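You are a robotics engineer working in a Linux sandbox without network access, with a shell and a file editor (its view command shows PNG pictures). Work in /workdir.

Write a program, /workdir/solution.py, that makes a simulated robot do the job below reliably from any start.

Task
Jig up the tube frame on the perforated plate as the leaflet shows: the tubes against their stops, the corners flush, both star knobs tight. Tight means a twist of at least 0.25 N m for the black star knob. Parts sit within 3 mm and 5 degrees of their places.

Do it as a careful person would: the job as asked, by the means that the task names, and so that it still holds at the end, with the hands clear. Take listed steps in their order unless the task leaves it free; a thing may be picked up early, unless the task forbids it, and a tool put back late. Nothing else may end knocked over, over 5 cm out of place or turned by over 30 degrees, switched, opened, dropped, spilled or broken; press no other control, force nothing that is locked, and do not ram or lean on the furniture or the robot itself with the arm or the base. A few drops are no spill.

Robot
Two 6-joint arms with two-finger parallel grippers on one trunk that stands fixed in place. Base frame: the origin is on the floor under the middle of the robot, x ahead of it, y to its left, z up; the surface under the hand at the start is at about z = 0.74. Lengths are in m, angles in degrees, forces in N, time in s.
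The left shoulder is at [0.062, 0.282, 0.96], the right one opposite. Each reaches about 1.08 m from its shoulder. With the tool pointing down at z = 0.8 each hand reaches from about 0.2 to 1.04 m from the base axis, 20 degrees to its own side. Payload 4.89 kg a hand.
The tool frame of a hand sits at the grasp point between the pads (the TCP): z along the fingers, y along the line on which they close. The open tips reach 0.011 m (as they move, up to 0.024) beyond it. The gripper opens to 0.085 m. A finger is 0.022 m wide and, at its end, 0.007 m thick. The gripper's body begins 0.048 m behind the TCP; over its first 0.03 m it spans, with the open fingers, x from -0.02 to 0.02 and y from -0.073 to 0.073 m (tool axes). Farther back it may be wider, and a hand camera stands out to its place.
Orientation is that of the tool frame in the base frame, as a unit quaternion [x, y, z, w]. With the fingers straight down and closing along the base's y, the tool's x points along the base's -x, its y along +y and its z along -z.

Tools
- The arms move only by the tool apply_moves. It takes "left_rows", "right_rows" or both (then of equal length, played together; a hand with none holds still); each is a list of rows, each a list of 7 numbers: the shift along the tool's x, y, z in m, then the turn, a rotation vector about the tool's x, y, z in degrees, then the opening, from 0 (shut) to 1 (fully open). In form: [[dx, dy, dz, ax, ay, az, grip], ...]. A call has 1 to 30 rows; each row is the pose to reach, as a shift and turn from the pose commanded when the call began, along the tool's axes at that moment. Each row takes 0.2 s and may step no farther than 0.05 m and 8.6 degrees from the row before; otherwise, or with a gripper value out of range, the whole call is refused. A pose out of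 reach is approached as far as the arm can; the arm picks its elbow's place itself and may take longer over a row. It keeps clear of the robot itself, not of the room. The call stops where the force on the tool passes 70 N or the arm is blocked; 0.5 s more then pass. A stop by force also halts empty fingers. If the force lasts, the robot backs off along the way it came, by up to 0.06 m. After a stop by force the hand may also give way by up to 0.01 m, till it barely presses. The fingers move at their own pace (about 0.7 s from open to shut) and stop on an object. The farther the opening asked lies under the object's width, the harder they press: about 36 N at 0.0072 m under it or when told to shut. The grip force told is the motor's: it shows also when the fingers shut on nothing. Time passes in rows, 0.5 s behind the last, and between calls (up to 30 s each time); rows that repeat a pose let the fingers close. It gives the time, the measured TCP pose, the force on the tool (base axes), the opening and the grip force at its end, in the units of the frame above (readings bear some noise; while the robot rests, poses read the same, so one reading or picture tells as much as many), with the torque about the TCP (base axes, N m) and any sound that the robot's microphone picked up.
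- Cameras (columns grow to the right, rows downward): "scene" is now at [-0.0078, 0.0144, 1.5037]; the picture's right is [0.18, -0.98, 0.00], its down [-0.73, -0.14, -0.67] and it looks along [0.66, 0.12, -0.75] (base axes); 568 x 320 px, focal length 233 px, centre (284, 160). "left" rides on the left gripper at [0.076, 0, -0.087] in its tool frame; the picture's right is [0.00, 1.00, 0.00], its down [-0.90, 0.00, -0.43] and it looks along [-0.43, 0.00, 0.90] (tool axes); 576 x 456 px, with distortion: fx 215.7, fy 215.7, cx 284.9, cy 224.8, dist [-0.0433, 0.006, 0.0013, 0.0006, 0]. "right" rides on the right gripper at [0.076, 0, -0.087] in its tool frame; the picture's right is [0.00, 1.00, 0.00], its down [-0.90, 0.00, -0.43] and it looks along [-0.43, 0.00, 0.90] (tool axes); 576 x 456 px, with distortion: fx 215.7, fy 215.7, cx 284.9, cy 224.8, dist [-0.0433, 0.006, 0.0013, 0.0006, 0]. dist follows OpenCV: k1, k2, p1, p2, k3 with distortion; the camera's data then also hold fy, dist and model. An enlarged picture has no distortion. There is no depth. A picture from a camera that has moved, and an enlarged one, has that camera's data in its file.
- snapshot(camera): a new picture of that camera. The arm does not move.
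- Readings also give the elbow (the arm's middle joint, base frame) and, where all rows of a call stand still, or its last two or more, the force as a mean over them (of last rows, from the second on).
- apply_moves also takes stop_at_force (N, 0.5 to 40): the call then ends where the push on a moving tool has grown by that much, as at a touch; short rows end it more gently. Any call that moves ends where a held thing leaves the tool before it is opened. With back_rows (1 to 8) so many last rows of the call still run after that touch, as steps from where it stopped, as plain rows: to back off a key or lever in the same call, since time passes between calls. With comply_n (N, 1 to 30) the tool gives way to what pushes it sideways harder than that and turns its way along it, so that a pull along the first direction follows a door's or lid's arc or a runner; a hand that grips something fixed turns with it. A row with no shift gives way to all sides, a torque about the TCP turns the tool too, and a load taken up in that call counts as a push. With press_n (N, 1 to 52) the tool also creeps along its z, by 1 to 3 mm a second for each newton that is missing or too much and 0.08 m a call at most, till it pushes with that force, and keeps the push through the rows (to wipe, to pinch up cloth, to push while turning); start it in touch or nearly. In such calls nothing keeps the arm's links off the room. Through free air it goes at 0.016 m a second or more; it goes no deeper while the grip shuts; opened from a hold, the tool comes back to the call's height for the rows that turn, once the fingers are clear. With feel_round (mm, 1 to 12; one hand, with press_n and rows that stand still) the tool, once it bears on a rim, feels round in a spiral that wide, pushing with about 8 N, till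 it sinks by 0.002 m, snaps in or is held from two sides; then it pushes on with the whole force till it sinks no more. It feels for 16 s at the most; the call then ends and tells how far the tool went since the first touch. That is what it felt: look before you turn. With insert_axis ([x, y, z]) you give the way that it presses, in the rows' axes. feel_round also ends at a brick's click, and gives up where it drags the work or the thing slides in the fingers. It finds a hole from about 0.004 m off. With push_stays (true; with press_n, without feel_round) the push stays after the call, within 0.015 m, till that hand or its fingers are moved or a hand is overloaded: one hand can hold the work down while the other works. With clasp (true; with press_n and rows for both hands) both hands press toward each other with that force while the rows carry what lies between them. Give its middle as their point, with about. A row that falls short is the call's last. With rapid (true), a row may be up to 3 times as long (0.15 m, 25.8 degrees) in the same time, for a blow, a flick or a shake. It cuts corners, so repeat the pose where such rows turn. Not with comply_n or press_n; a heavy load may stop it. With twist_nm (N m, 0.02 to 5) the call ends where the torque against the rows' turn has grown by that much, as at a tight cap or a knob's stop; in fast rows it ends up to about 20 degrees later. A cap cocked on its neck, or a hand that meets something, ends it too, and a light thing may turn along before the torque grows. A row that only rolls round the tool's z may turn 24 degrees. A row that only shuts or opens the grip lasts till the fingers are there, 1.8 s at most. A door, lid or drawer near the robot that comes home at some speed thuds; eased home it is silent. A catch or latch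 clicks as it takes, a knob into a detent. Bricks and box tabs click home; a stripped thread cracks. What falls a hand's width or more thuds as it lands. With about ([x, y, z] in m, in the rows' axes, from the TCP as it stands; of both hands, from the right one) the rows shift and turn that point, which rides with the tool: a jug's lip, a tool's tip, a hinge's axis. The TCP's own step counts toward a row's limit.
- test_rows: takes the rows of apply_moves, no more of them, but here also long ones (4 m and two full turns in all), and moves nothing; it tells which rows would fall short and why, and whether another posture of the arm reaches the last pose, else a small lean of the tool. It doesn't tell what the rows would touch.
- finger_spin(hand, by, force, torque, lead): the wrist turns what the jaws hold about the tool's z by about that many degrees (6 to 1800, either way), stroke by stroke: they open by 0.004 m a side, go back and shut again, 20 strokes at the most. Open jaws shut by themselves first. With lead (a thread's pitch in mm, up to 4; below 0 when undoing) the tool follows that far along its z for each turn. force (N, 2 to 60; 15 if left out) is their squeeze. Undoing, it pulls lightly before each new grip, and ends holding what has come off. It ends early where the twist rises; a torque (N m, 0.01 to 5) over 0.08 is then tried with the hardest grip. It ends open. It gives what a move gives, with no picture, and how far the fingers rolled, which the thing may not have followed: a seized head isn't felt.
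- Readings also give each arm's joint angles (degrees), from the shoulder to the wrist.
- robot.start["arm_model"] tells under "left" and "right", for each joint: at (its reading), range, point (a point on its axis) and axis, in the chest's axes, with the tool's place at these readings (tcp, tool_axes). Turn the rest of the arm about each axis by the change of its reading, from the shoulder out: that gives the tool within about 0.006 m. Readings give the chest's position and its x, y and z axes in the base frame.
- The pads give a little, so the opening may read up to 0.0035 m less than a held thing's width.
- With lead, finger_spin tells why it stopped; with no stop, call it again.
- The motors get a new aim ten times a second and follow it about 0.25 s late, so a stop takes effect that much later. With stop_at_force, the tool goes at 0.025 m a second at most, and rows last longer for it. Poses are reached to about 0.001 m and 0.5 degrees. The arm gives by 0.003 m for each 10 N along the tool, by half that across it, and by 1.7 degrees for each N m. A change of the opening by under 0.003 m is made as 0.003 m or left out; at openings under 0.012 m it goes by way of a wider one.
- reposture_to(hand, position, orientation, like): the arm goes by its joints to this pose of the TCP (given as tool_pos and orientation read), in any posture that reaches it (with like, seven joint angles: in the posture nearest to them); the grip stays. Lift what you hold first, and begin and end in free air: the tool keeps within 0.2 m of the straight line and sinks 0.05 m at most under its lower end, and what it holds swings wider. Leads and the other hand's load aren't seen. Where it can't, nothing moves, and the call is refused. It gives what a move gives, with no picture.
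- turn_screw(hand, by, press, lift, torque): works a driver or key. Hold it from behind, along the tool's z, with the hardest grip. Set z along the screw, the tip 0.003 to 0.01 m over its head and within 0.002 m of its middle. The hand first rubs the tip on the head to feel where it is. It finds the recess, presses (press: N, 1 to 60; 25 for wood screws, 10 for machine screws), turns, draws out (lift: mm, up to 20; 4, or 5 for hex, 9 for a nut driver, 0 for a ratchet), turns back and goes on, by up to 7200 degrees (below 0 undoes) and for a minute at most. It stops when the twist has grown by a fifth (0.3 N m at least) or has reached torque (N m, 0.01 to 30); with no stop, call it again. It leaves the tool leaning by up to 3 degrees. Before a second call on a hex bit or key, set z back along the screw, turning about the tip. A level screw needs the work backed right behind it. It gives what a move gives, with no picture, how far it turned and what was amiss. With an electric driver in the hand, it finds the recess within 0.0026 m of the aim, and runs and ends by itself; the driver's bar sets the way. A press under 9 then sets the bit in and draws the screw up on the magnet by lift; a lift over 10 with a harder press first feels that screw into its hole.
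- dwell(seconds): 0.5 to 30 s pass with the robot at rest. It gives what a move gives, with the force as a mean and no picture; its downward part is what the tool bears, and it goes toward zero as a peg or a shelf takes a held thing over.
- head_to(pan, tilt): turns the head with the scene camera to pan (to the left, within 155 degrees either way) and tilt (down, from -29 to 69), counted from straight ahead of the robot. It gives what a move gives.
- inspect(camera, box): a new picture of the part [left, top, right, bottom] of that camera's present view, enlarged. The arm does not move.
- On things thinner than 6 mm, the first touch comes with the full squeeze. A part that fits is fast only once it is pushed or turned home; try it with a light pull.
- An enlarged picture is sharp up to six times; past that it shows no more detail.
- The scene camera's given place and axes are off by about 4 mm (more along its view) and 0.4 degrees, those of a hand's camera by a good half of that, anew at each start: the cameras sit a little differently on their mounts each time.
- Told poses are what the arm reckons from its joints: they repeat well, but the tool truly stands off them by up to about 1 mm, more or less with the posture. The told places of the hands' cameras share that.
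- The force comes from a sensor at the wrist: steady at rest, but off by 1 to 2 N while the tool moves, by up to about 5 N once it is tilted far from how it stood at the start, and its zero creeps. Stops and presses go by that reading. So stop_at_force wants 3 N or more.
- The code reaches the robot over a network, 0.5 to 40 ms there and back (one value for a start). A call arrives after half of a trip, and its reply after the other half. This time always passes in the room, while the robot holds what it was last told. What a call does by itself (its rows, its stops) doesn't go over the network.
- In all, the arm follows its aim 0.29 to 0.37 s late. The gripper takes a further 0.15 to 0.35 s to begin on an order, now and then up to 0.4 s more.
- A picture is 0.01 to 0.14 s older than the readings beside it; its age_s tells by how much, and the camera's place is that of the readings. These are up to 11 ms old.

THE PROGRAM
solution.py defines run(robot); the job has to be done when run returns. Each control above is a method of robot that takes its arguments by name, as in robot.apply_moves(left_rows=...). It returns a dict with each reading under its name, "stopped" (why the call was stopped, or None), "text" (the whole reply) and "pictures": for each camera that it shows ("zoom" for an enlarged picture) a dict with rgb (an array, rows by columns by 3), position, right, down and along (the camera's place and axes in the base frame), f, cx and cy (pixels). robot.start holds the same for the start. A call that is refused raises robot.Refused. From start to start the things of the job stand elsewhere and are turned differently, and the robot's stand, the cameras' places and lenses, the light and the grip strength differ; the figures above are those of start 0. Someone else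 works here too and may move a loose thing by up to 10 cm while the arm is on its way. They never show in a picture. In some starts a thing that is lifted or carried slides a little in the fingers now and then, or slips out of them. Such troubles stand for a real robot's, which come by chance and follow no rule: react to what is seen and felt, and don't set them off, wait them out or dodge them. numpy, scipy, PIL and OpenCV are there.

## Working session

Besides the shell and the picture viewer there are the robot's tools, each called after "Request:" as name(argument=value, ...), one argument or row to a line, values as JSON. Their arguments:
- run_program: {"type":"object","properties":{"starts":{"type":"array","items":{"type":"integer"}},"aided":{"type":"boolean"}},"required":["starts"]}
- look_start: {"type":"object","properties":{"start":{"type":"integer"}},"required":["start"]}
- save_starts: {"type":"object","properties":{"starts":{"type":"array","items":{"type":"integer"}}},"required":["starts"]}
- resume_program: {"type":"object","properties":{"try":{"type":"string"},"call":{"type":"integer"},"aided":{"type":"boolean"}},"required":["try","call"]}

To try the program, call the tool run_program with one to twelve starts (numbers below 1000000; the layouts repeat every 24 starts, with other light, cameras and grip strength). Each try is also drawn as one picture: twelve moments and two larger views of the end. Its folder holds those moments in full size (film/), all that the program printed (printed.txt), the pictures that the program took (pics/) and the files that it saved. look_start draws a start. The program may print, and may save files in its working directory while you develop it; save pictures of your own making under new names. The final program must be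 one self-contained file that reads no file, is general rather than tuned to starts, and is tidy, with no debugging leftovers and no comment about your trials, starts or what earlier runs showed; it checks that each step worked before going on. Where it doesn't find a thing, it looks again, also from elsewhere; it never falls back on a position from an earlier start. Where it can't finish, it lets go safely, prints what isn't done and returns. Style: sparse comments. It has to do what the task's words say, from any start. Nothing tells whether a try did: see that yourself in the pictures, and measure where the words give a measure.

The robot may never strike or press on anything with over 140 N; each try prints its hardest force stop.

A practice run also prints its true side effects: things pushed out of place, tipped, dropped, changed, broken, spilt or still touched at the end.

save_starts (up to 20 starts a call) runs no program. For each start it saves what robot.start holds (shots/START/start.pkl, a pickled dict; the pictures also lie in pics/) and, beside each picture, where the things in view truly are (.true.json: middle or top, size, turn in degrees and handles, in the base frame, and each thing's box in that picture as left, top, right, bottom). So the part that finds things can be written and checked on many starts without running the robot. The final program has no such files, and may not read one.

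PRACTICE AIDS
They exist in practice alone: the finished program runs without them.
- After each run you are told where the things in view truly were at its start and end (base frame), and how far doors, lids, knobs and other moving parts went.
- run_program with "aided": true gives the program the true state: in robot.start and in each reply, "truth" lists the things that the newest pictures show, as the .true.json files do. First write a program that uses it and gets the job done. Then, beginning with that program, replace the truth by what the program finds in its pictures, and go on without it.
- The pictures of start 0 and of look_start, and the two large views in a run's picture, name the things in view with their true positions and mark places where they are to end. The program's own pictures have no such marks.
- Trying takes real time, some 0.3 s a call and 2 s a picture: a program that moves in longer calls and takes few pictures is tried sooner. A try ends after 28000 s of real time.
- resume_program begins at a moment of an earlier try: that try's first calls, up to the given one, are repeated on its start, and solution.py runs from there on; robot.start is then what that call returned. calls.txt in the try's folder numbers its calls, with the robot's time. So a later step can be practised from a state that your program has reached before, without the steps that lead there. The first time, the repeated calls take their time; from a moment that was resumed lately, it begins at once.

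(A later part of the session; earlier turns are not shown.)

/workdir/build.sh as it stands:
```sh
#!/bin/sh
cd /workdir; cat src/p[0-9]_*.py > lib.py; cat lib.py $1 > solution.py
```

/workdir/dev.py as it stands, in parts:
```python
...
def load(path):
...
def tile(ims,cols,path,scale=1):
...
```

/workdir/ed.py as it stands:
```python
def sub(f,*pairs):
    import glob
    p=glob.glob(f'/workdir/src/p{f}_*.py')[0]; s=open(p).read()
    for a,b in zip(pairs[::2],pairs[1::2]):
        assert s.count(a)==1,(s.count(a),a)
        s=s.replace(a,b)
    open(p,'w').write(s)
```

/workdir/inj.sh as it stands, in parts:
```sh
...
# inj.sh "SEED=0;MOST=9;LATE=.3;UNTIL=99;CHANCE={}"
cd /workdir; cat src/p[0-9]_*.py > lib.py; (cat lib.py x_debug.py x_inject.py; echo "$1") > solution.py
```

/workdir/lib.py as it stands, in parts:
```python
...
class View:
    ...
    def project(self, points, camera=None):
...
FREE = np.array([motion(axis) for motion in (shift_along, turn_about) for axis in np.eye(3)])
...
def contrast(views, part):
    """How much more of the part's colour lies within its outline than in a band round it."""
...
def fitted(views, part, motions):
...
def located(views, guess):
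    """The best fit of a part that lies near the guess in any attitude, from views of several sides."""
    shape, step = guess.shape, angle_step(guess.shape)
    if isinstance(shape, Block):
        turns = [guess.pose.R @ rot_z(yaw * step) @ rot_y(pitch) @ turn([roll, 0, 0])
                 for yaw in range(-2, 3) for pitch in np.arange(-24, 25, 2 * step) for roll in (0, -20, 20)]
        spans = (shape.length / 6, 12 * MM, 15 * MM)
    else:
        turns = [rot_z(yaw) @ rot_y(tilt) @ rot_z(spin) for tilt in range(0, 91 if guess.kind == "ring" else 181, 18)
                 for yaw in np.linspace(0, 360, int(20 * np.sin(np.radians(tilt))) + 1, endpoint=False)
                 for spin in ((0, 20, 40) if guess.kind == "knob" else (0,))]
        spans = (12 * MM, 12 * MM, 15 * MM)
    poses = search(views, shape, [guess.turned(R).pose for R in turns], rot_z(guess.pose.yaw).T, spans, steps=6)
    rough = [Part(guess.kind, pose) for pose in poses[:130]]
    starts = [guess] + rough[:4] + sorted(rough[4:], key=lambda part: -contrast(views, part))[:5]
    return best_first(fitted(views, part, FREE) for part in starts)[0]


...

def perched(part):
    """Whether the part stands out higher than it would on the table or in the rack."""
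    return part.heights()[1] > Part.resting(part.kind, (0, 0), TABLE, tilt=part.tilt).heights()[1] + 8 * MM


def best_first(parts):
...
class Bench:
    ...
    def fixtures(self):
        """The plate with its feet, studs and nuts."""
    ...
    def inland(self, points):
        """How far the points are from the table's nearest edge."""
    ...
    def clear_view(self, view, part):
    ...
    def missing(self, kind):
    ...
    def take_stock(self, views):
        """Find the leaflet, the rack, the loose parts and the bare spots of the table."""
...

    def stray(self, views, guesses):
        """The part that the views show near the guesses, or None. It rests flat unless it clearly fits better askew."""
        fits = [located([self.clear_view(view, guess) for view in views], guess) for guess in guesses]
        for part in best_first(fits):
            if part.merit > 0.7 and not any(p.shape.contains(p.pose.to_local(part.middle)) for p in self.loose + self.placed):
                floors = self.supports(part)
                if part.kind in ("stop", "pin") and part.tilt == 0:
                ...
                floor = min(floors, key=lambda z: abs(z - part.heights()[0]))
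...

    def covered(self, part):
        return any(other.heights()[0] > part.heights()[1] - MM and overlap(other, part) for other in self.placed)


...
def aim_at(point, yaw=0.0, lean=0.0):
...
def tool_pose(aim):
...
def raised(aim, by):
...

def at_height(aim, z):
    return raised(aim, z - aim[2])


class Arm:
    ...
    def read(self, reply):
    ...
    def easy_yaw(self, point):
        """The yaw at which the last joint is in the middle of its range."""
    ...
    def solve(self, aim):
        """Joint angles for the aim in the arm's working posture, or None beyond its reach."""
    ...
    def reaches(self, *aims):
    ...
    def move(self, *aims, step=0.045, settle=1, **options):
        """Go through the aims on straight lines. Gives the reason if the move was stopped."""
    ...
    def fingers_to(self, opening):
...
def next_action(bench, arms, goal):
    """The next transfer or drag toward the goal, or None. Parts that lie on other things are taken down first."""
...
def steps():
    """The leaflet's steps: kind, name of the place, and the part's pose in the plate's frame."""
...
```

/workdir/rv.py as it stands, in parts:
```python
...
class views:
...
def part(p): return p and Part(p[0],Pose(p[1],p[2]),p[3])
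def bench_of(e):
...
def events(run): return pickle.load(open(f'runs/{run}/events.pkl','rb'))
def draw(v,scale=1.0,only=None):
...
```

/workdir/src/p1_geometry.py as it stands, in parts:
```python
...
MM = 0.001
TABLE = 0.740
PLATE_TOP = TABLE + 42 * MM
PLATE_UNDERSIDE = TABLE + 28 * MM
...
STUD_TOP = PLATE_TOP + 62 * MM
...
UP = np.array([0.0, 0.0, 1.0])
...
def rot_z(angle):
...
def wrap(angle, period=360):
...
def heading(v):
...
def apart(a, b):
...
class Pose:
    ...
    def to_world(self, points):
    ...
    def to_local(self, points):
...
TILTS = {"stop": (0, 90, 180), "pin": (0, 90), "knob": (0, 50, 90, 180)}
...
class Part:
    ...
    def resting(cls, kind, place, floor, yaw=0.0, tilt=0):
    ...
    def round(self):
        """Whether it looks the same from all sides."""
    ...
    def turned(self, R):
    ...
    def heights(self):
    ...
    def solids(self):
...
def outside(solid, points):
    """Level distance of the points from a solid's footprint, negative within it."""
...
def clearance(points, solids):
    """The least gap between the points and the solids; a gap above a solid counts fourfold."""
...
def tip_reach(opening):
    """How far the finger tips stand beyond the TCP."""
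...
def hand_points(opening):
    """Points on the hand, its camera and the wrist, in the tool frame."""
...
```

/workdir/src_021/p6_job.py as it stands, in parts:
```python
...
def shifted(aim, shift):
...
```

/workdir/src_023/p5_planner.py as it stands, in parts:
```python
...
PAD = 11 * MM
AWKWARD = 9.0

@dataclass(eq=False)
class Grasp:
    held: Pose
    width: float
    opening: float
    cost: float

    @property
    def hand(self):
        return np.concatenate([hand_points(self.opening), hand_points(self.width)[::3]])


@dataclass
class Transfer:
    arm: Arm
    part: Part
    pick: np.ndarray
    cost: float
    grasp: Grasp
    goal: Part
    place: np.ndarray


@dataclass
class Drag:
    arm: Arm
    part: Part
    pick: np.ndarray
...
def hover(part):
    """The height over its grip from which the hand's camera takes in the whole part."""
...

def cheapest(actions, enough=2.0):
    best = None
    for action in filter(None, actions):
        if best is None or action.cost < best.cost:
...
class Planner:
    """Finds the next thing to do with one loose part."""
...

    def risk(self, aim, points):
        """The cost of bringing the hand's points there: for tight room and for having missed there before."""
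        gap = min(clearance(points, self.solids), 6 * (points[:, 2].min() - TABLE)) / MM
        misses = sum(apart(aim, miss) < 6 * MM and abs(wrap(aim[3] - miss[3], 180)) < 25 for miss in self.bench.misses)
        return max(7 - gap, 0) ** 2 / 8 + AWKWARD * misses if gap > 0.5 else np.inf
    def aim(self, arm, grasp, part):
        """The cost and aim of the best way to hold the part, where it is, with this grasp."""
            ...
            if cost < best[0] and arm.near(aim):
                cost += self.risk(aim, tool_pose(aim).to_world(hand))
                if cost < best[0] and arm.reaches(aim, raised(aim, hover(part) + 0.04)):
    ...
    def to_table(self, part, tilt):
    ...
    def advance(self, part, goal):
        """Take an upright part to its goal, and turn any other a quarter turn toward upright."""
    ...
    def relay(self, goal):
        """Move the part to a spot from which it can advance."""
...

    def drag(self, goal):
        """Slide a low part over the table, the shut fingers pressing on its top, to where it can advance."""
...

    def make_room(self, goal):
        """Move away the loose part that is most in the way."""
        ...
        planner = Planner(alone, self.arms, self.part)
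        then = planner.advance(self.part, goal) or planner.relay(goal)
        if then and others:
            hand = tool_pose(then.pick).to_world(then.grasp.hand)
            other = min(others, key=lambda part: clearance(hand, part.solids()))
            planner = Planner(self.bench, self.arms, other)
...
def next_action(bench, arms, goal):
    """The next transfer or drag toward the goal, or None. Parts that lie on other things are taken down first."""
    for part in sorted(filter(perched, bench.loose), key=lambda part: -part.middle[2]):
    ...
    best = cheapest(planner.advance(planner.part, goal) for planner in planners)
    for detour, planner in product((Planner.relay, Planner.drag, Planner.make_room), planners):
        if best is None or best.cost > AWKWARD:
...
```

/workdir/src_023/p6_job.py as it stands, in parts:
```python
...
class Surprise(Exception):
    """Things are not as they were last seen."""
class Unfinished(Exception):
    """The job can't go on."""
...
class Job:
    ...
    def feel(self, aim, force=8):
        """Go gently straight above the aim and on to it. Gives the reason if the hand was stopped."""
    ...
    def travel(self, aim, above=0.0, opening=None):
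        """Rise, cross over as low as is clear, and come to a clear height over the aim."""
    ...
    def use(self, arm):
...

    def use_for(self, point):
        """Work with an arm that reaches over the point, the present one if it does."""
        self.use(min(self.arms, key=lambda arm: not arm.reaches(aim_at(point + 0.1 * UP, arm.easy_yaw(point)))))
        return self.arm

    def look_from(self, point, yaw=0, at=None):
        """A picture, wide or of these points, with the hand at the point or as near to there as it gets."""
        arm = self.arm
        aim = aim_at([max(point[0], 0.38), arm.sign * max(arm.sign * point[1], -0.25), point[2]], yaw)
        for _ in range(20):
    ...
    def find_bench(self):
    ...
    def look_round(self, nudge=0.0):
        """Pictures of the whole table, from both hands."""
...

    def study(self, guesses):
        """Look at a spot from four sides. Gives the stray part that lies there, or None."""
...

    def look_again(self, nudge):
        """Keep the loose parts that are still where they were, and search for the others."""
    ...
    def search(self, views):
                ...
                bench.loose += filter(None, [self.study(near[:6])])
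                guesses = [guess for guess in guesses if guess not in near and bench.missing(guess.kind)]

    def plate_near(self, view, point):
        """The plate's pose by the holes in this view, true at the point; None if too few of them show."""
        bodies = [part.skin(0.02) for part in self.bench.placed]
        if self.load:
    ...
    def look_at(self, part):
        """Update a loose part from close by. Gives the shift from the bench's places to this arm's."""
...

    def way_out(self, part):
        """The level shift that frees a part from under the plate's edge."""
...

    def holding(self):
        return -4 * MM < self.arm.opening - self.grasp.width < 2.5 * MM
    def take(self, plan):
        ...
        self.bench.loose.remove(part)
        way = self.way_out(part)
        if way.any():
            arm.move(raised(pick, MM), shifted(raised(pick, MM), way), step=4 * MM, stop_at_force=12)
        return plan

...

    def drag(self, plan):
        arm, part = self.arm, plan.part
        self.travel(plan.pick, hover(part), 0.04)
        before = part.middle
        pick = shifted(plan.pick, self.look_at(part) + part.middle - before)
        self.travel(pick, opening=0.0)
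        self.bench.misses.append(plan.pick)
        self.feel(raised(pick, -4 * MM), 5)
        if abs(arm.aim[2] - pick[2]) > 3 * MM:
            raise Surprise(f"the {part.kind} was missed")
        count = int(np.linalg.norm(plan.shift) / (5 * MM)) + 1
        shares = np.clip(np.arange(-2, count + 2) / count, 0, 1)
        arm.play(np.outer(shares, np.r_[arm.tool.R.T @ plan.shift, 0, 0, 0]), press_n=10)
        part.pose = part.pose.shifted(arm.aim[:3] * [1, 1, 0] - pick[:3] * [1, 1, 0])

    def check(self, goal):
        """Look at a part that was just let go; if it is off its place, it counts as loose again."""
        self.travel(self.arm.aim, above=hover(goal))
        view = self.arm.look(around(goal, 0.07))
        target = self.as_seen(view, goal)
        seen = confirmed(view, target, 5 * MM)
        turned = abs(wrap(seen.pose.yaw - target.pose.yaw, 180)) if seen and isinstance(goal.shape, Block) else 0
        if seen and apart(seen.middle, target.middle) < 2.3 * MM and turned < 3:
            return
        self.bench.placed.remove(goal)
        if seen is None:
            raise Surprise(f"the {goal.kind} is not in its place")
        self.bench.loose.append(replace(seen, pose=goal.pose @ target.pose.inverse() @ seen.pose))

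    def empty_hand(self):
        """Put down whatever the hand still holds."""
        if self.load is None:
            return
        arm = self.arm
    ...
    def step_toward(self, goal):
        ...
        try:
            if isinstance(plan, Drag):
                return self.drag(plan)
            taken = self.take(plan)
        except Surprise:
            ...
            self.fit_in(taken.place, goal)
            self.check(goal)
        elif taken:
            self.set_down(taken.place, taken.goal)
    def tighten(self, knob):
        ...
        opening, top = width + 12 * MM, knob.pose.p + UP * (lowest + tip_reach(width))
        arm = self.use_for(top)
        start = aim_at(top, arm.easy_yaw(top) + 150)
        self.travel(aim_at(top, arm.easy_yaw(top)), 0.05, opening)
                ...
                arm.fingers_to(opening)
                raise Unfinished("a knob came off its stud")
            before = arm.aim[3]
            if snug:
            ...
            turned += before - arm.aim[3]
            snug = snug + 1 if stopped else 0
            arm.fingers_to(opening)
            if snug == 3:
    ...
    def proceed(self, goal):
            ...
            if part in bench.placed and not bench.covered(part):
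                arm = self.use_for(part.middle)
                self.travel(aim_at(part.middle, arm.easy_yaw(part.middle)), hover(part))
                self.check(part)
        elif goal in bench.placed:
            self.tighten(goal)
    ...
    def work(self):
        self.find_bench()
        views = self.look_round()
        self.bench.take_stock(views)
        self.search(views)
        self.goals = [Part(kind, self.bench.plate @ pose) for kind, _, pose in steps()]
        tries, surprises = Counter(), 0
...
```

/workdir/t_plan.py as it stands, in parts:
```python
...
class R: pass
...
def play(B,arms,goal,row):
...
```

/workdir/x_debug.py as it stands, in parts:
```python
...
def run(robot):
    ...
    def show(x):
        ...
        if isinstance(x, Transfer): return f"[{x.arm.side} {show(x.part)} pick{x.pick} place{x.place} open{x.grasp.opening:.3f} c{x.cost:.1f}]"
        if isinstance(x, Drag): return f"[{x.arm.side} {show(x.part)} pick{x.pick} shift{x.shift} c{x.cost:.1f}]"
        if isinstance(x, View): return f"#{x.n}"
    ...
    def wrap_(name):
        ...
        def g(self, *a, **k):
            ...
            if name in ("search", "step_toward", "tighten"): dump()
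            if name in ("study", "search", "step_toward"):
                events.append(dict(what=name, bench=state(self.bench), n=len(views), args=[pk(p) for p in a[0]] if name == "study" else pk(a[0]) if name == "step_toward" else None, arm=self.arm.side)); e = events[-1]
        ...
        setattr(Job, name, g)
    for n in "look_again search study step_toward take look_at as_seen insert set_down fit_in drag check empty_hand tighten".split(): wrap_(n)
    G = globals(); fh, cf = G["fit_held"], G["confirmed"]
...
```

View /workdir/v/a.png

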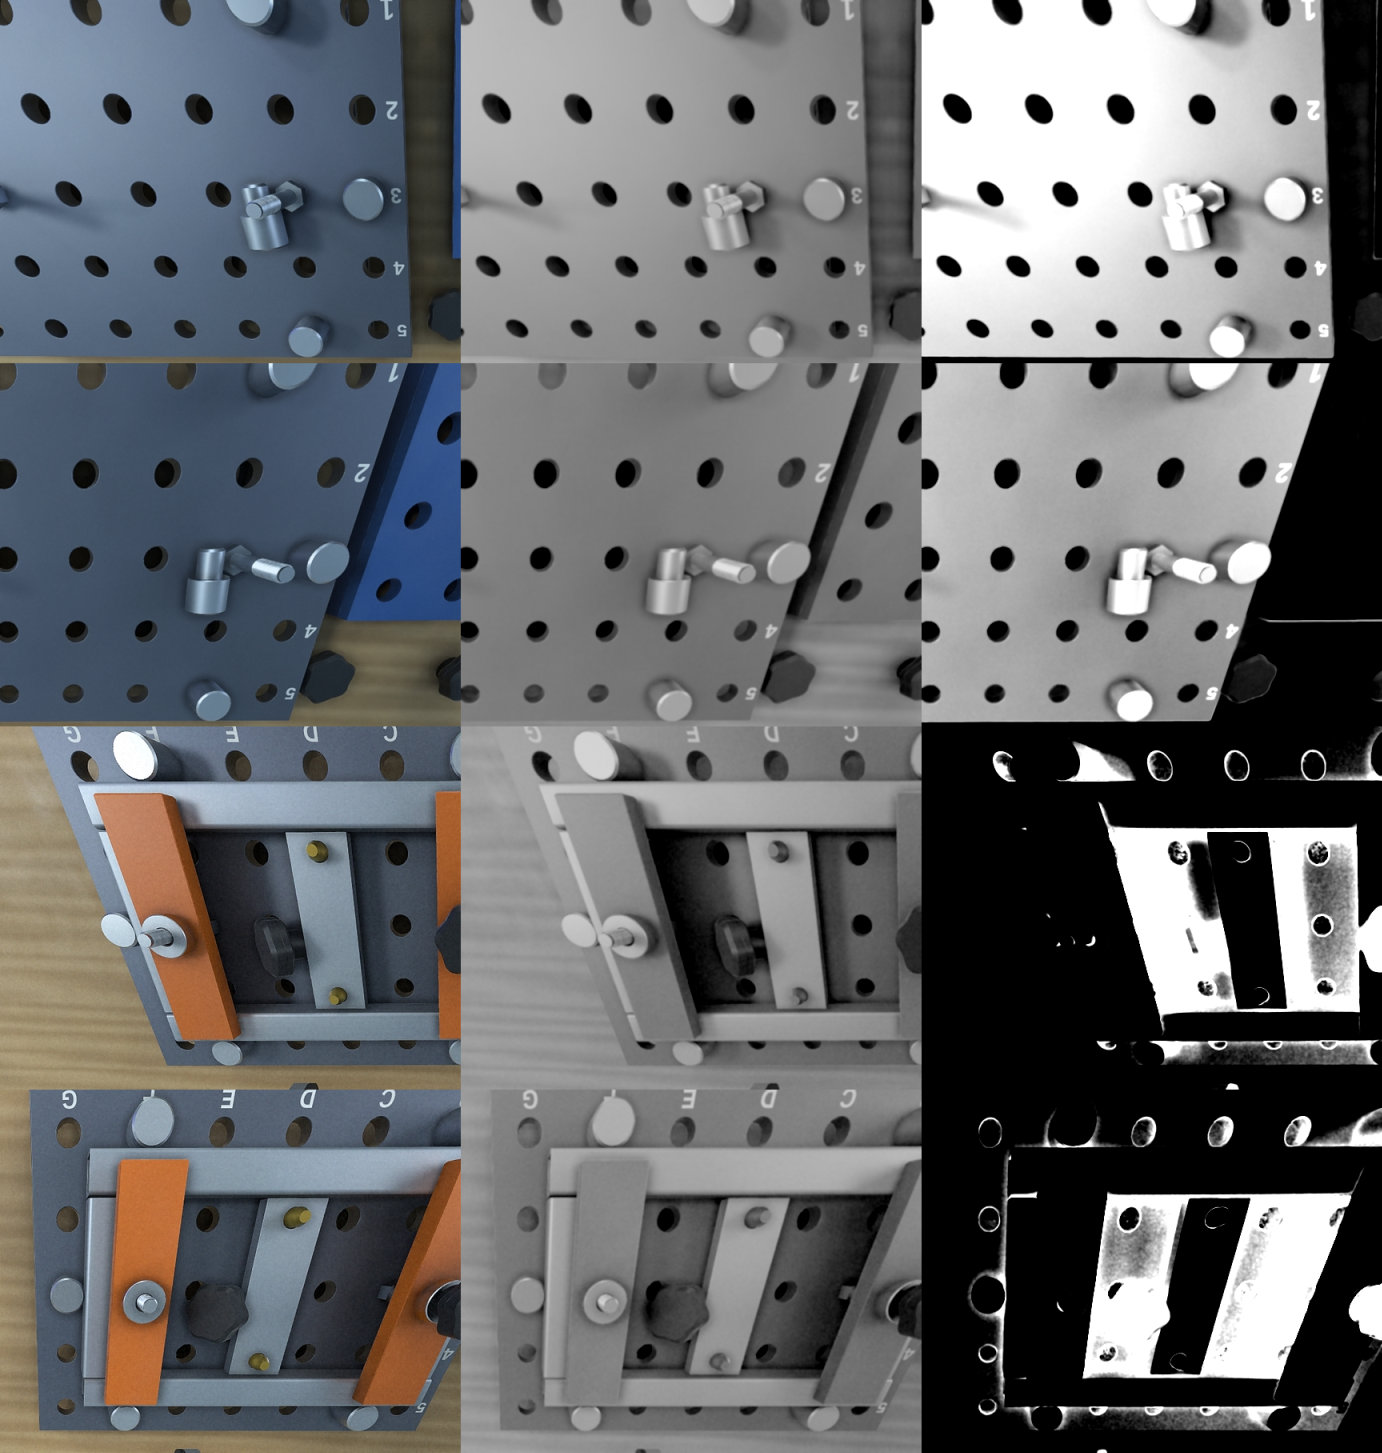

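```bash
cd /workdir && python - <<'EOF'
from ed import sub
sub(3,
'''    """How much more of the part's colour lies within its outline than in a band round it."""
    within, round_it = [[0.0]], [[0.0]]
''','''    """How much more of the part's colour lies within its outline than in a band round it; metal also shines."""
    within, round_it = [[(0, 0)]], [[(0, 0)]]
''',
'''        colour = view.colour(part.colour)
        within.append(colour[body * view.free > 0])
        round_it.append(colour[band * view.free > 0])
    return float(np.concatenate(within).mean() - np.concatenate(round_it).mean())
''','''        for pixels, mask in ((within, body * view.free > 0), (round_it, band * view.free > 0)):
            pixels.append(np.c_[view.colour(part.colour)[mask], view.tones[mask, 2]])
    colour, light = np.concatenate(within).mean(0) - np.concatenate(round_it).mean(0)
    return float(max(colour, min(2 * colour, light, 0.7)) if part.colour == "metal" else colour)
''')
EOF
sh build.sh; cat > t_x.py <<'EOF'
from rv import *
import time
from dd import crop
np.set_printoptions(precision=1,suppress=True,linewidth=200)
def tl(p): return np.degrees(np.arccos(np.clip(p.pose.R[2,2],-1,1)))
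ims=[]
for run,k in (('023_start28',4),('023_start26',14),('023_start26',10),('023_start26',11),('023_start24',14)):
    V=views(run); e=[e for e in events(run) if e['what']=='study'][k]; b=bench_of(e); W=V[e['n']:e['n']+4]
    G=[part(g) for g in e['args']]
    print(run,k,[((g.middle-[*b.plate.p[:2],TABLE])*1e3,g.tilt) for g in G])
    f=G[0]
    for it in range(3):
        t0=time.time(); C=[b.clear_view(v,f) for v in W]
        f=located(C,f); c=contrast(C,f)
        print('  ',(f.middle-[*b.plate.p[:2],TABLE])*1e3,f"t{tl(f):.0f} agree {f.merit-c:.2f} con {c:.2f} {time.time()-t0:.0f}s")
    if k in(14,):
      for v in W:
        v.notes=[dict(what='x',part=f.kind,pose=(f.pose.p,f.pose.R))]; im=draw(v,2); u=(v.project(f.middle)*2).astype(int)
        ims.append(np.pad(im,((200,200),(200,200),(0,0)))[u[1]:u[1]+400,u[0]:u[0]+400])
tile(ims,4,'v/a.png')
EOF
python t_x.py
```

```text
023_start28 4 [(array([12. , 82. , 56.5]), 90), (array([ 0., 80., 64.]), 180)]
   [12.3 82.7 54.1] t86 agree 0.36 con 0.55 2s
   [12.1 82.2 54.4] t86 agree 0.41 con 0.55 2s
   [12.1 82.2 54.4] t86 agree 0.41 con 0.55 2s
023_start26 14 [(array([  8., -38.,  57.]), 180), (array([ 16., -38.,  79.]), 180), (array([ 24., -28.,  66.]), 90), (array([  4., -60.,  88.]), 90), (array([  4., -56., 101.]), 180), (array([ -6., -60.,  57.]), 0)]
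   [ 13.8 -36.5  57. ] t37 agree 0.30 con 0.28 8s
   [ 12.3 -37.4  58.8] t50 agree 0.53 con 0.20 8s
   [ 12.3 -37.4  58.8] t50 agree 0.52 con 0.20 7s
023_start26 10 [(array([-46., -52.,  79.]), 0), (array([-52., -66.,  66.]), 90), (array([-34., -56.,  66.]), 90)]
   [-41.1 -61.5  67.1] t111 agree 0.10 con 0.37 5s
   [-41.5 -72.2  60.8] t70 agree 0.18 con 0.38 5s
   [-42.1 -71.7  59.5] t70 agree 0.19 con 0.39 5s
023_start26 11 [(array([-52.,  34.,  66.]), 90), (array([-50.,  54.,  88.]), 90), (array([-50.,  40.,  79.]), 180), (array([-44.,  68., 110.]), 90)]
   [-39.1  33.   53.9] t86 agree 0.25 con 0.32 8s
   [-40.4  32.4  43.6] t87 agree 0.27 con 0.34 7s
   [-41.2  32.4  44. ] t87 agree 0.23 con 0.34 6s
023_start24 14 [(array([436., 282.,  22.]), 90)]
   [453.9 286.1  16.6] t139 agree 0.33 con 0.71 6s
   [461.9 285.5   4.4] t2 agree 0.52 con 0.75 7s
   [461.9 285.5   4.3] t2 agree 0.52 con 0.75 7s
```

View /workdir/v/a.png

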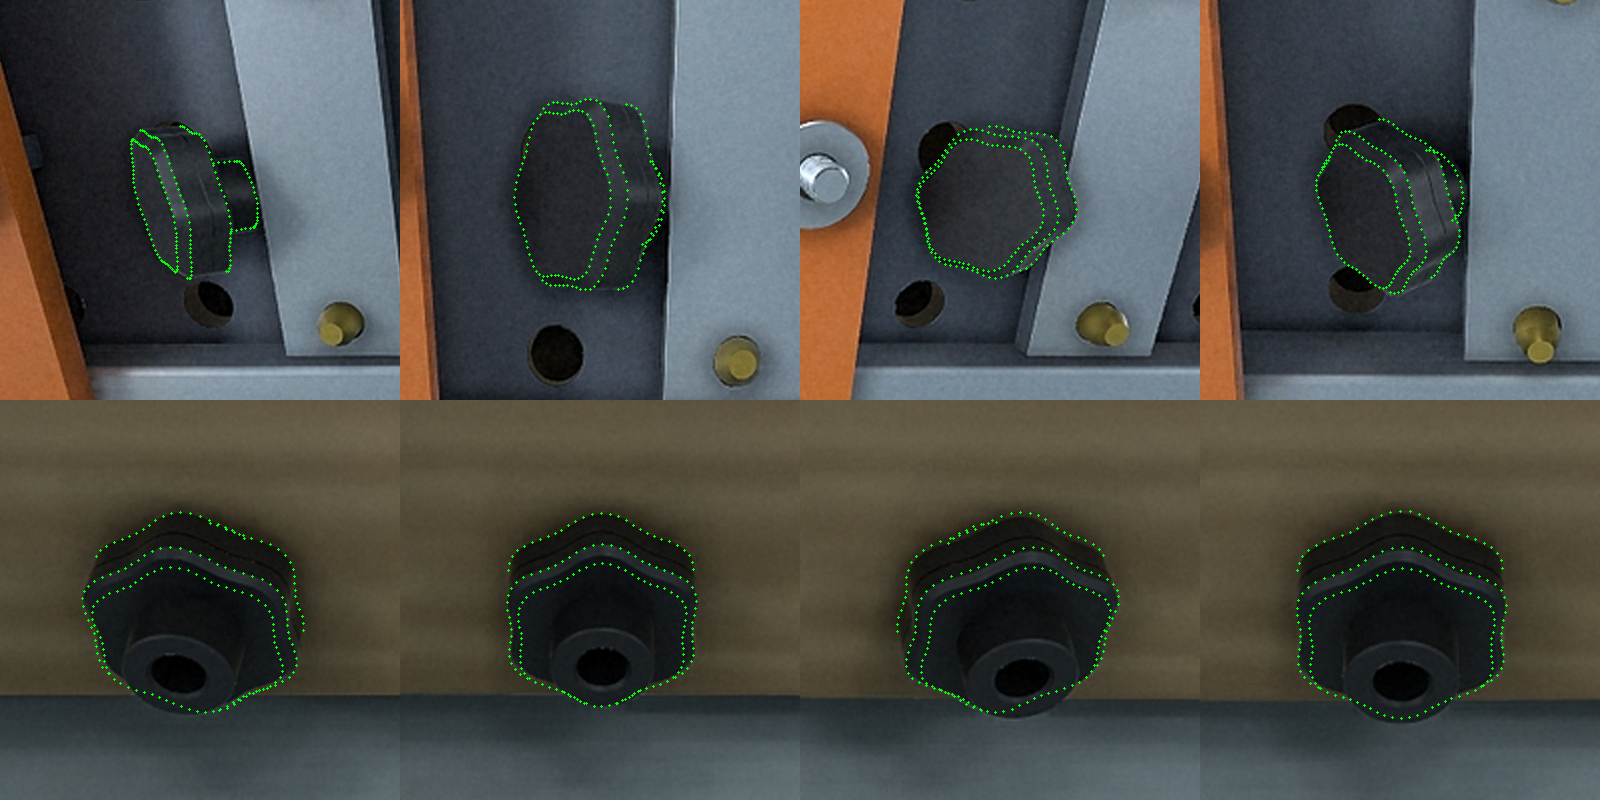

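```bash
cd /workdir && python - <<'EOF'
from ed import sub
sub(3,
'''    rough = [Part(guess.kind, pose) for pose in poses[:130]]
    starts = [guess] + rough[:4] + sorted(rough[4:], key=lambda part: -contrast(views, part))[:5]
    return best_first(fitted(views, part, FREE) for part in starts)[0]
''','''    rough = [part for part in (Part(guess.kind, pose) for pose in poses[:130]) if not sunk(part)]
    starts = [guess] + rough[:4] + sorted(rough[4:], key=lambda part: -contrast(views, part))[:5]
    return max((fitted(views, part, FREE) for part in starts), key=lambda part: part.merit - sunk(part))
''',
'''def perched(part):''','''def sunk(part):
    return part.heights()[0] < TABLE - 6 * MM


def perched(part):''',
'''        fits = [located([self.clear_view(view, guess) for view in views], guess) for guess in guesses]
        for part in best_first(fits):
''','''        for count in (len(guesses), 2):
            guesses = best_first(located([self.clear_view(view, g) for view in views], g) for g in guesses[:count])
        for part in guesses:
''',
'''    def stray(self, views, guesses):''','''    def under_edge(self, views, kind, side):
        """The likeliest places for a small part under the plate's edge on one side."""
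        guesses = []
        for tilt, x, y in product(TILTS.get(kind, (0,)), range(-125, 126, 10), (154, 166)):
            for yaw in range(0, 360, 90) if tilt % 180 else (0,):
                guess = Part.resting(kind, self.plate.to_world([x * MM, side * y * MM, 0]), TABLE, yaw, tilt)
                if guess.heights()[1] < PLATE_UNDERSIDE:
                    guesses.append(guess)
        views = [self.clear_view(view, guesses[0]) for view in views if guesses]
        return best_first(replace(guess, merit=contrast(views, guess)) for guess in guesses)[:3]

    def stray(self, views, guesses):''')

sub(5,
'''@dataclass
class Transfer:
    arm: Arm
    part: Part
    pick: np.ndarray
    cost: float
    grasp: Grasp
    goal: Part
    place: np.ndarray


@dataclass
class Drag:
    arm: Arm
    part: Part
    pick: np.ndarray
    cost: float
    shift: np.ndarray
''','''@dataclass
class Transfer:
    arm: Arm
    part: Part
    pick: np.ndarray
    cost: float
    grasp: Grasp
    goal: Part
    place: np.ndarray

    @property
    def swept(self):
        return tool_pose(self.pick).to_world(self.grasp.hand)


@dataclass
class Slide:
    """Moves a part over the table by the shifts: pinched from this opening, or pressed on with shut fingers."""
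    arm: Arm
    part: Part
    pick: np.ndarray
    cost: float
    opening: float
    shifts: list
    goal: Part
    swept: np.ndarray
''',
'''def cheapest(actions''','''def swept(points, shifts):
    """The points as they pass through the shifts, one after the other."""
    legs = zip([0 * UP, *shifts], shifts)
    return np.concatenate([points + shift for a, b in legs for shift in np.linspace(a, b, int(apart(a, b) / 0.01) + 2)])


def cheapest(actions''',
'''    def risk(self, aim, points):
        """The cost of bringing the hand's points there: for tight room and for having missed there before."""
        gap = min(clearance(points, self.solids), 6 * (points[:, 2].min() - TABLE)) / MM
''','''    def risk(self, aim, points, solids):
        """The cost of bringing the hand's points there: for tight room and for having missed there before."""
        gap = min(clearance(points, solids), 6 * (points[:, 2].min() - TABLE)) / MM
''',
'''cost += self.risk(aim, tool_pose(aim).to_world(hand))''','''cost += self.risk(aim, tool_pose(aim).to_world(hand), self.solids)''',
'''        best = None
        for grasp, (rank, arm)''','''        if self.bench.tucked(part):
            return None
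        best = None
        for grasp, (rank, arm)''')
s=open('src/p5_planner.py').read()
a=s.index('    def drag(self, goal):'); b=s.index('    def make_room')
s=s[:a]+'''    def slide(self, slides, goal):
        """The first of the slides that scrapes nothing and leaves the part where it can advance."""
        skin, top = self.part.skin(), self.part.heights()[1]
        others = [solid for solid in self.solids if solid.foot.p[2] < top]
        least = min(clearance(skin, others), 0) - 0.5 * MM
        for slide in slides:
            rest = slide.goal
            if self.bench.inland(rest.middle) > 0.035 and clearance(swept(rest.skin() - slide.shifts[-1], slide.shifts), others) > least:
                then = self.advance(rest, goal) or self.to_table(rest, rest.tilt)
                if then and then.cost < AWKWARD - 2:
                    return replace(slide, cost=slide.cost / 2 + then.cost + 3)
        return None

    def drags(self):
        """Ways to slide a low, flat part with the shut fingers pressing on its top."""
        part, skin = self.part, self.part.skin()
        low, top = part.heights()
        if part.tilt % 180 or low > TABLE + 3 * MM or top > PLATE_UNDERSIDE:
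            return
        crown = skin[skin[:, 2] > top - 0.5 * MM].mean(0) + UP * tip_reach(0)
        for distance, angle in product((0.025, 0.05, 0.08, 0.12), (90, -90, 0, 180, 45, -45, 135, -135)):
            way, drags = rot_z(part.bearing + angle)[:, 0], []
            for arm, lead, yaw in product(self.arms, (0, 8), (0, 90)):
                easy, shift = arm.easy_yaw(crown), way * distance
                pick = aim_at(crown + lead * MM * way, easy + wrap(heading(way) + yaw - easy, 180))
                hand = swept(tool_pose(pick).to_world(hand_points(0.0)), [shift])
                cost = lead / 4 + self.risk(pick, hand, self.solids)
                if np.isfinite(cost) and arm.reaches(pick, shifted(pick, shift), raised(pick, hover(part))):
                    drags.append(Slide(arm, part, pick, cost, 0.0, [shift], part.shifted(shift), hand))
            yield from filter(None, [cheapest(drags, 0)])

    def pinches(self, out, beyond, width, opening):
        """Costs, arms and aims for fingers that close along the plate's edge and lean in under it as far as needed."""
        middle, hand = self.part.middle, np.concatenate([hand_points(opening), hand_points(width)])
        for arm, lean, side in product(self.arms, (0, 15, 30, 40, 50), (1, -1)):
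            sin, cos = np.sin(np.radians(lean)), np.cos(np.radians(lean))
            height = max(1.5 * MM + PAD * sin, 4 * MM)
            nearest = (PAD + 2.5 * MM - (PLATE_TOP - TABLE - height) * sin) / cos
            tip = np.r_[(middle + out * max(nearest - beyond, 0))[:2], TABLE + height]
            easy = arm.easy_yaw(middle)
            pick = aim_at(tip, easy + wrap(heading(side * out) - easy), -side * lean)
            across, _, along = tool_pose(pick).to_local(middle)
            off = max(abs(across) - PAD + 4 * MM, along + 3 * MM, 0)
            pick = shifted(pick, -tip_reach(width) * tool_pose(pick).R[:, 2])
            if off < 9 * MM and arm.reaches(pick, backed(pick)):
                points = tool_pose(pick).to_world(hand)
                cost = off / (2 * MM) + lean / 50 + self.risk(pick, points, self.solids[1:])
                if np.isfinite(cost):
                    yield cost, arm, pick, points[points[:, 2] < STUD_TOP + 0.02]

    def draws(self):
        """Ways to pinch a part at or under the plate's edge, which squares it to the edge, and draw it into the open."""
        part, slab = self.part, self.bench.slab
        local = slab.foot.to_local(part.middle)[:2]
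        k = (abs(local) - slab[1:3]).argmax()
        out, beyond = slab.foot.R[:, k] * np.sign(local[k]), abs(local[k]) - slab[1 + k]
        along = np.cross(UP, out)
        square = part.turned(rot_z(wrap(heading(out) - part.bearing, 90)) @ part.pose.R)
        width, span = (round(np.ptp(p.skin() @ along), 3) for p in (square, part))
        if beyond > 0.03 or part.middle[2] > PLATE_UNDERSIDE or span > 0.06:
            return
        opening = max(width, span) + 12 * MM
        pinches = sorted(self.pinches(out, beyond, width, opening), key=lambda pinch: pinch[0])
        for (_, arm, pick, hand), distance, side, outward in product(pinches[:3], np.arange(0, 0.2, 0.02), (1, -1), (0.05 - beyond, 0)):
            shifts = [side * distance * along, side * distance * along + outward * out]
            end, path = shifted(pick, shifts[1]), swept(hand, shifts)
            cost = max(self.risk(pick, path, self.solids[1:]), self.risk(end, hand + shifts[1], self.solids))
            if np.isfinite(cost) and arm.reaches(end, backed(end)):
                yield Slide(arm, part, pick, cost, opening, shifts, square.shifted(shifts[1]), path)

    def drag(self, goal):
        return self.slide(self.drags(), goal)

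    def draw(self, goal):
        return self.slide(self.draws(), goal)

'''+s[b:]
open('src/p5_planner.py','w').write(s)
sub(5,
'''        then = planner.advance(self.part, goal) or planner.relay(goal)
        if then and others:
            hand = tool_pose(then.pick).to_world(then.grasp.hand)
''','''        then = planner.advance(self.part, goal) or planner.draw(goal) or planner.relay(goal)
        if then and others:
            hand = then.swept
''',
'''(Planner.relay, Planner.drag, Planner.make_room)''','''(Planner.relay, Planner.draw, Planner.drag, Planner.make_room)''',
'''The next transfer or drag toward''','''The next transfer or slide toward''')
sub(4,'''def at_height(aim, z):''','''def backed(aim):
    return shifted(aim, -0.06 * tool_pose(aim).R[:, 2])


def at_height(aim, z):''')
sub(3,'''    def covered(self, part):''','''    def tucked(self, part):
        """Whether the plate's edge keeps the part from being lifted."""
        skin = part.skin(0.01)
        return part.middle[2] < PLATE_UNDERSIDE and outside(self.slab, skin).min() < 0.5 * MM

    def covered(self, part):''')
s=open('src/p6_job.py').read()
a=s.index('    def way_out'); b=s.index('    def holding')
s=s[:a]+s[b:]
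a=s.index('    def drag(self, plan):'); b=s.index('    def check(self, goal):')
s=s[:a]+'''    def drag(self, plan):
        arm, part, shift = self.arm, plan.part, plan.shifts[0]
        self.travel(plan.pick, hover(part), 0.04)
        before = part.middle
        pick = shifted(plan.pick, self.look_at(part) + part.middle - before)
        self.travel(pick, opening=0.0)
        self.bench.misses.append(plan.pick)
        self.feel(raised(pick, -4 * MM), 5)
        if abs(arm.aim[2] - pick[2]) > 3 * MM:
            raise Surprise(f"the {part.kind} was missed")
        count = int(np.linalg.norm(shift) / (5 * MM)) + 1
        shares = np.clip(np.arange(-2, count + 2) / count, 0, 1)
        arm.play(np.outer(shares, np.r_[arm.tool.R.T @ shift, 0, 0, 0]), press_n=10)
        part.pose = part.pose.shifted((arm.aim - pick)[:3] * [1, 1, 0])

    def draw(self, plan):
        arm, part = self.arm, plan.part
        self.travel(backed(plan.pick), opening=plan.opening)
        self.bench.misses.append(plan.pick)
        if self.feel(backed(plan.pick)):
            raise Surprise(f"something is in the way of the {part.kind}")
        arm.move(plan.pick, step=4 * MM, stop_at_force=8)
        arm.fingers_to(0)
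        start, caught = arm.aim, arm.opening > 6 * MM
        if caught:
            arm.move(*(shifted(start, shift) for shift in plan.shifts), step=5 * MM, stop_at_force=15)
        part.pose = plan.goal.pose.shifted((arm.aim - start)[:3] * [1, 1, 0] - plan.shifts[-1])
        arm.fingers_to(plan.opening)
        arm.move(backed(arm.aim), step=5 * MM, stop_at_force=15)
        if not caught:
            raise Surprise(f"the {part.kind} was missed")

'''+s[b:]
open('src/p6_job.py','w').write(s)
sub(6,
'''        way = self.way_out(part)
        if way.any():
            arm.move(raised(pick, MM), shifted(raised(pick, MM), way), step=4 * MM, stop_at_force=12)
''','',
'''            if isinstance(plan, Drag):
                return self.drag(plan)
''','''            if isinstance(plan, Slide):
                return self.draw(plan) if plan.opening else self.drag(plan)
''',
'''    def check(self, goal):
        """Look at a part that was just let go; if it is off its place, it counts as loose again."""
        self.travel(self.arm.aim, above=hover(goal))
''','''    def check(self, goal, aim):
        """Look at a placed part from over the aim; if it is off its place, it counts as loose again."""
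        self.travel(aim, above=hover(goal))
''',
'''            self.check(goal)
''','''            self.check(goal, self.arm.aim)
''',
'''                arm = self.use_for(part.middle)
                self.travel(aim_at(part.middle, arm.easy_yaw(part.middle)), hover(part))
                self.check(part)
''','''                self.check(part, aim_at(part.middle, self.use_for(part).easy_yaw(part.middle)))
''',
'''    def use_for(self, point):
        """Work with an arm that reaches over the point, the present one if it does."""
        self.use(min(self.arms, key=lambda arm: not arm.reaches(aim_at(point + 0.1 * UP, arm.easy_yaw(point)))))
''','''    def use_for(self, part):
        """Work with an arm that reaches over the part, the present one if it does."""
        point = part.middle + UP * (hover(part) + 0.02)
        self.use(min(self.arms, key=lambda arm: not arm.reaches(aim_at(point, arm.easy_yaw(point)))))
''',
'''        arm = self.use_for(top)
''','''        arm = self.use_for(knob)
''',
'''    def look_from(self, point, yaw=0, at=None):''','''    def look_from(self, point, yaw=0, lean=0, at=None):''',
'''-0.25), point[2]], yaw)''','''-0.25), point[2]], yaw, lean)''',
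'''    def look_again(self, nudge):''','''    def peek(self, side, kinds):
        """Look in under the plate's edge on one side for parts of these kinds."""
        plate = self.bench.plate
        self.use(self.arms[int(self.arm.sign != side)])
        points = plate.to_world([[x, side * 0.155, z] for x in (-0.15, 0.15) for z in (-0.07, 0.01)])
        views = [self.look_from(plate.to_world([x, side * 0.27, 0.055]), -90 * side, 45, points) for x in (-0.09, 0, 0.09)]
        for kind in kinds:
            guesses = self.bench.under_edge(views, kind, side)
            self.bench.loose += filter(None, [self.bench.stray(views, guesses)])

    def look_again(self, nudge):''',
'''                guesses = [guess for guess in guesses if guess not in near and bench.missing(guess.kind)]
''','''                guesses = [guess for guess in guesses if guess not in near and bench.missing(guess.kind)]
        for side in (1, -1):
            if kinds := list(filter(bench.missing, ("stop", "pin", "ring", "knob"))):
                self.peek(side, kinds)
''',
'''        self.find_bench()
        views = self.look_round()
        self.bench.take_stock(views)
        self.search(views)
''','''        self.find_bench()
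        self.take_stock()
''',
'''    def study(self, guesses):''','''    def take_stock(self):
        views = self.look_round()
        self.bench.take_stock(views)
        self.search(views)

    def study(self, guesses):''',
'''                raise Unfinished("a knob came off its stud")
''','''                self.bench.placed.remove(knob)
                raise Surprise("a knob is not on its stud")
''',
'''            snug = snug + 1 if stopped else 0
''','''            snug = snug + 1 if stopped or abs(arm.torque[2]) > 0.3 else 0
''')
s=open('x_debug.py').read()
s=s.replace('''isinstance(x, Drag): return f"[{x.arm.side} {show(x.part)} pick{x.pick} shift{x.shift} c''','''isinstance(x, Slide): return f"[{x.arm.side} {show(x.part)} pick{x.pick} shift{x.shifts} c''')
s=s.replace("fit_in drag check","fit_in drag draw peek check").replace('("study", "search", "step_toward")','("study", "search", "step_toward", "peek")')
open('x_debug.py','w').write(s)
EOF
sh build.sh; cat t_plan.py; grep -h "twist_nm" runs/023_start26/log.txt | cut -c1-170 | head -12
```

```text
from ds import *
import time,sys
class R: pass
def arms_of(s):
    r=R();r.start=pickle.load(open(f'shots/{s}/start.pkl','rb')); return [Arm(r,'left'),Arm(r,'right')]
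def play(B,arms,goal,row):
    for k in range(7):
        t=time.time();a=next_action(B,arms,goal);t=time.time()-t
        if a is None: row.append(f'{goal.kind}:NONE({t:.0f}s)');return False
        if arms[0] is not a.arm: arms.reverse()
        B.loose.remove(a.part)
        if isinstance(a,Drag): row.append(f'DRAG {goal.kind} {a.shift[:2].round(2)} c{a.cost:.1f} {t:.0f}s;');B.loose.append(a.part.shifted(a.shift));continue
        if a.cost>3.5 or a.goal is not goal or t>4: row.append(f'{a.part.kind}{a.part.tilt or ""}{"" if a.goal is goal else " VIA"} {a.arm.side[0]} c{a.cost:.1f} g{a.grasp.cost:.1f} {a.pick[3:].round()}>{a.place[3:].round()} {t:.0f}s;')
        if a.goal is goal: B.placed.append(goal);return True
        B.loose.append(a.goal)
    row.append('LOOP'); return False
if __name__=="__main__":
  for s in map(int,sys.argv[1:]):
    arms=arms_of(s); B=pickle.load(open(f'v/bench{s}.pkl','rb'));row=[];T=time.time()
    for kind,_,pose in steps(): play(B,arms,Part(kind,B.plate@pose),row)
    print(s,f'{time.time()-T:.0f}s',*row)
  t1547.9 l n17 {'twist_nm': 0.15} aim [0.6952 0.0998 0.8714] [-167.4   -0.1] w43.9 F[0.4 0.2 3.1] T[-0.07  0.01  0.07]  
  t1560.6 l n17 {'twist_nm': 0.15} aim [0.695  0.0996 0.8698] [-166.8   -0.1] w43.9 F[-0.3 -0.2  0.7] T[-0.04  0.03  0.06]  
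  t1573.5 l n17 {'twist_nm': 0.15} aim [0.6949 0.0997 0.8682] [-166.9   -0.1] w43.9 F[-2.5 -2.4  0.7] T[-0.33  0.13  0.04]  
  t1586.6 l n17 {'twist_nm': 0.15} aim [0.695  0.0995 0.8667] [-166.7    0. ] w43.9 F[ 0.1 -3.2  0.1] T[-0.16  0.03  0.05]  
  t1599.4 l n17 {'twist_nm': 0.15} aim [0.6947 0.0996 0.8658] [-166.7   -0.2] w43.9 F[ 0.  -0.8  0.3] T[ 0.17  0.08 -0.02]  
  t1612.3 l n17 {'twist_nm': 0.15} aim [0.6951 0.0999 0.8649] [-166.9    0.1] w43.9 F[-4.   1.5  0.8] T[-0.33  0.04  0.06]  
  t1625.4 l n17 {'twist_nm': 0.15} aim [0.6947 0.0996 0.8638] [-166.6    0.1] w43.9 F[ 0.5 -2.4  0.6] T[-0.13  0.    0.05]  
  t1635.7 l n17 {'twist_nm': 0.15} aim [0.6954 0.1001 0.8632] [65.1  0.1] w43.9 F[-0.1  0.5  1.2] T[ 0.    0.12 -0.14] stopped in row 6 (left hand): the torque grew by th
  t1645.0 l n14 {'twist_nm': 0.38} aim [0.6952 0.0999 0.8632] [112.4  -0.2] w43.9 F[2.9 1.6 0.6] T[-0.02 -0.27 -0.24] stopped in row 6 (left hand): the torque grew by the
  t1655.0 l n14 {'twist_nm': 0.38} aim [0.6953 0.0997 0.863 ] [141.9  -0. ] w43.7 F[-1.2 -0.7  1.1] T[ 0.2  -0.06 -0.33] stopped in row 7 (left hand): the torque grew by 
```

```bash
cd /workdir && cat > t_plan.py <<'EOF'
from ds import *
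import time,sys
class R: pass
def arms_of(s):
    r=R();r.start=pickle.load(open(f'shots/{s}/start.pkl','rb')); return [Arm(r,'left'),Arm(r,'right')]
def play(B,arms,goal,row,quiet=True):
    for k in range(8):
        t=time.time();a=next_action(B,arms,goal);t=time.time()-t
        if a is None: row.append(f'{goal.kind}:NONE({t:.0f}s)');return False
        if arms[0] is not a.arm: arms.reverse()
        B.loose.remove(a.part)
        if isinstance(a,Slide): row.append(f'{"DRAW" if a.opening else "DRAG"} {a.part.kind} {a.arm.side[0]} {a.pick[3:].round()} {(a.shifts[-1][:2]*1e3).round()} c{a.cost:.1f} {t:.0f}s;');B.loose.append(a.goal);continue
        if a.cost>3.5 or a.goal is not goal or t>4: row.append(f'{a.part.kind}{a.part.tilt or ""}{"" if a.goal is goal else " VIA"} {a.arm.side[0]} c{a.cost:.1f} {a.pick[3:].round()}>{a.place[3:].round()} {t:.0f}s;')
        if a.goal is goal: B.placed.append(goal);return True
        B.loose.append(a.goal)
    row.append('LOOP'); return False
if __name__=="__main__":
  for s in map(int,sys.argv[1:]):
    arms=arms_of(s); B=pickle.load(open(f'v/bench{s}.pkl','rb'));row=[];T=time.time()
    for kind,_,pose in steps(): play(B,arms,Part(kind,B.plate@pose),row)
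    print(s,f'{time.time()-T:.0f}s',*row)
EOF
cat > t_x.py <<'EOF'
from t_plan import *
s=int(sys.argv[1])
for kind,x,y,yaw,tilt in (('stop',-40,153,0,90),('stop',-110,153,180,90),('stop',20,165,20,90),('stop',-60,170,80,90),('stop',-112,187,-13,90),('ring',68,168,0,0),('ring',-30,156,0,0),('pin',0,153,0,90),('stop',40,-153,0,90)):
    arms=arms_of(s); B=pickle.load(open(f'v/bench{s}.pkl','rb'))
    G=[Part(k,B.plate@pose) for k,_,pose in steps()]
    n=max(i for i,g in enumerate(G) if g.kind==kind)
    for g in G[:n+1]:
        B.loose.remove([p for p in B.loose if p.kind==g.kind][0])
    B.placed=G[:n]
    B.loose.append(Part.resting(kind,B.plate.to_world([x*MM,y*MM,0]),TABLE,yaw,tilt)); row=[]
    play(B,arms,G[n],row); print(kind,x,y,yaw,*row,flush=True)
EOF
(python t_x.py 5 > v/o1.txt 2>&1 &); python t_x.py 0; sleep 10; cat v/o1.txt
```

```text
stop -40 153 0 stop:NONE(0s)
stop -110 153 180 stop:NONE(0s)
stop 20 165 20 knob VIA l c9.1 [-38.   0.]>[15.  0.] 8s; DRAW stop l [ 90. -15.] [80. 60.] c3.1 2s; stop90 VIA l c6.8 [-0. -0.]>[45. -0.] 4s; stop90 VIA l c3.7 [-135.   40.]>[ 15. -50.] 1s;
stop -60 170 80 stop:NONE(7s)
stop -112 187 -13 stop:NONE(5s)
ring 68 168 0 knob VIA l c9.1 [-38.   0.]>[15.  0.] 10s; DRAW ring l [ 90. -15.] [20. 57.] c3.1 0s;
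ring -30 156 0 ring:NONE(2s)
pin 0 153 0 pin:NONE(14s)
stop 40 -153 0 stop:NONE(0s)
stop -40 153 0 stop:NONE(0s)
stop -110 153 180 stop:NONE(0s)
stop 20 165 20 knob VIA l c7.8 [46.  0.]>[8. 0.] 7s; DRAW stop l [ 91. -15.] [79. 61.] c3.7 2s; stop90 VIA l c5.1 [ 1. -0.]>[90.  0.] 3s; stop90 VIA l c1.1 [ 90. -45.]>[-29.  45.] 0s;
stop -60 170 80 stop:NONE(8s)
stop -112 187 -13 stop:NONE(5s)
ring 68 168 0 knob VIA l c8.3 [46.  0.]>[23.  0.] 9s; DRAW ring l [ 91. -15.] [19. 57.] c3.9 0s;
ring -30 156 0 ring:NONE(2s)
pin 0 153 0 pin:NONE(16s)
stop 40 -153 0 stop:NONE(0s)
```

```bash
cd /workdir && cat > t_x.py <<'EOF'
from t_plan import *
np.set_printoptions(precision=1,suppress=True,linewidth=200)
s=0
arms=arms_of(s); B=pickle.load(open(f'v/bench{s}.pkl','rb'))
print(B.plate.p,B.plate.yaw,B.plate.to_local(B.rack.middle)*1e3,B.rack.bearing)
B.loose=[]
arm=arms[0]
for lean in (0,15,30,40,45,50,55):
  for x in (-40,):
    p=Part.resting('stop',B.plate.to_world([x*MM,153*MM,0]),TABLE,0,90); B.loose=[p]
    sin, cos = np.sin(np.radians(lean)), np.cos(np.radians(lean))
    height = max(1.5 * MM + PAD * sin, 4 * MM)
    nearest = (PAD + 2.5 * MM - (PLATE_TOP - TABLE - height) * sin) / cos
    tip=B.plate.to_world([x*MM,.175+nearest,height-.042])
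    pick=aim_at(tip,90+B.plate.yaw,-lean); loc=tool_pose(pick).to_local(p.middle)*1e3
    pick = shifted(pick, -tip_reach(.04) * tool_pose(pick).R[:, 2])
    pts=tool_pose(pick).to_world(np.concatenate([hand_points(.052), hand_points(.04)]))
    print(lean,nearest*1e3,loc,arm.reaches(pick),arm.reaches(backed(pick)),arm.solve(pick),'rack',clearance(pts,B.rack.solids())*1e3,'fix',clearance(pts,B.fixtures()[1:])*1e3,(pts[:,2].min()-TABLE)*1e3)
print(arm.limits)
EOF
python t_x.py
```

```text
[0.7 0.1 0.8] -0.2597654316796752 [-50.8 254.4 -30. ] -0.35481477621248186
0 13.5 [35.5  0.  -8.5] True True [ -0.3  34.9 105.2 140.   90.   89.4] rack 7.344941525260593 fix 11.112417571550285 4.0000000000000036
15 3.8871400374068035 [27.1  0.  -1.2] True True [ -6.   34.6 107.  139.9  75.1  83.5] rack 10.940804644801794 fix 27.261955948227058 1.5000000000000568
30 -4.618802153517024 [17.8  0.   3.9] True True [-11.4  36.  107.7 137.1  60.7  76.6] rack 12.689432410240501 fix 19.85491840485417 1.5000000000000568
40 -10.4275453483478 [11.4  0.   4.4] True True [-14.4  38.  107.6 133.6  51.6  71.1] rack 13.086489994771126 fix 20.76362502688263 1.4999999999999458
45 -13.629942314911224 [8.2 0.  3.6] True True [-15.7  39.2 107.3 131.   47.2  67.9] rack 11.823376490862625 fix 17.77733282073808 1.4999999999999458
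50 -17.22145044853737 [5. 0. 2.] True True [-16.9  40.6 106.8 128.   42.9  64.4] rack 2.3507441990837377 fix 16.778549551462532 1.5000000000000568
55 -21.434888580200298 [ 2.  -0.  -0.7] True True [-17.8  42.1 106.1 124.3  38.8  60.4] rack 1.3935936670798066 fix 12.565111419799674 1.5000000000000568
[[-170.  170.]
 [ -95.  112.]
 [   2.  164.]
 [ -66.  273.]
 [-170.  170.]
 [-175.  175.]]
```

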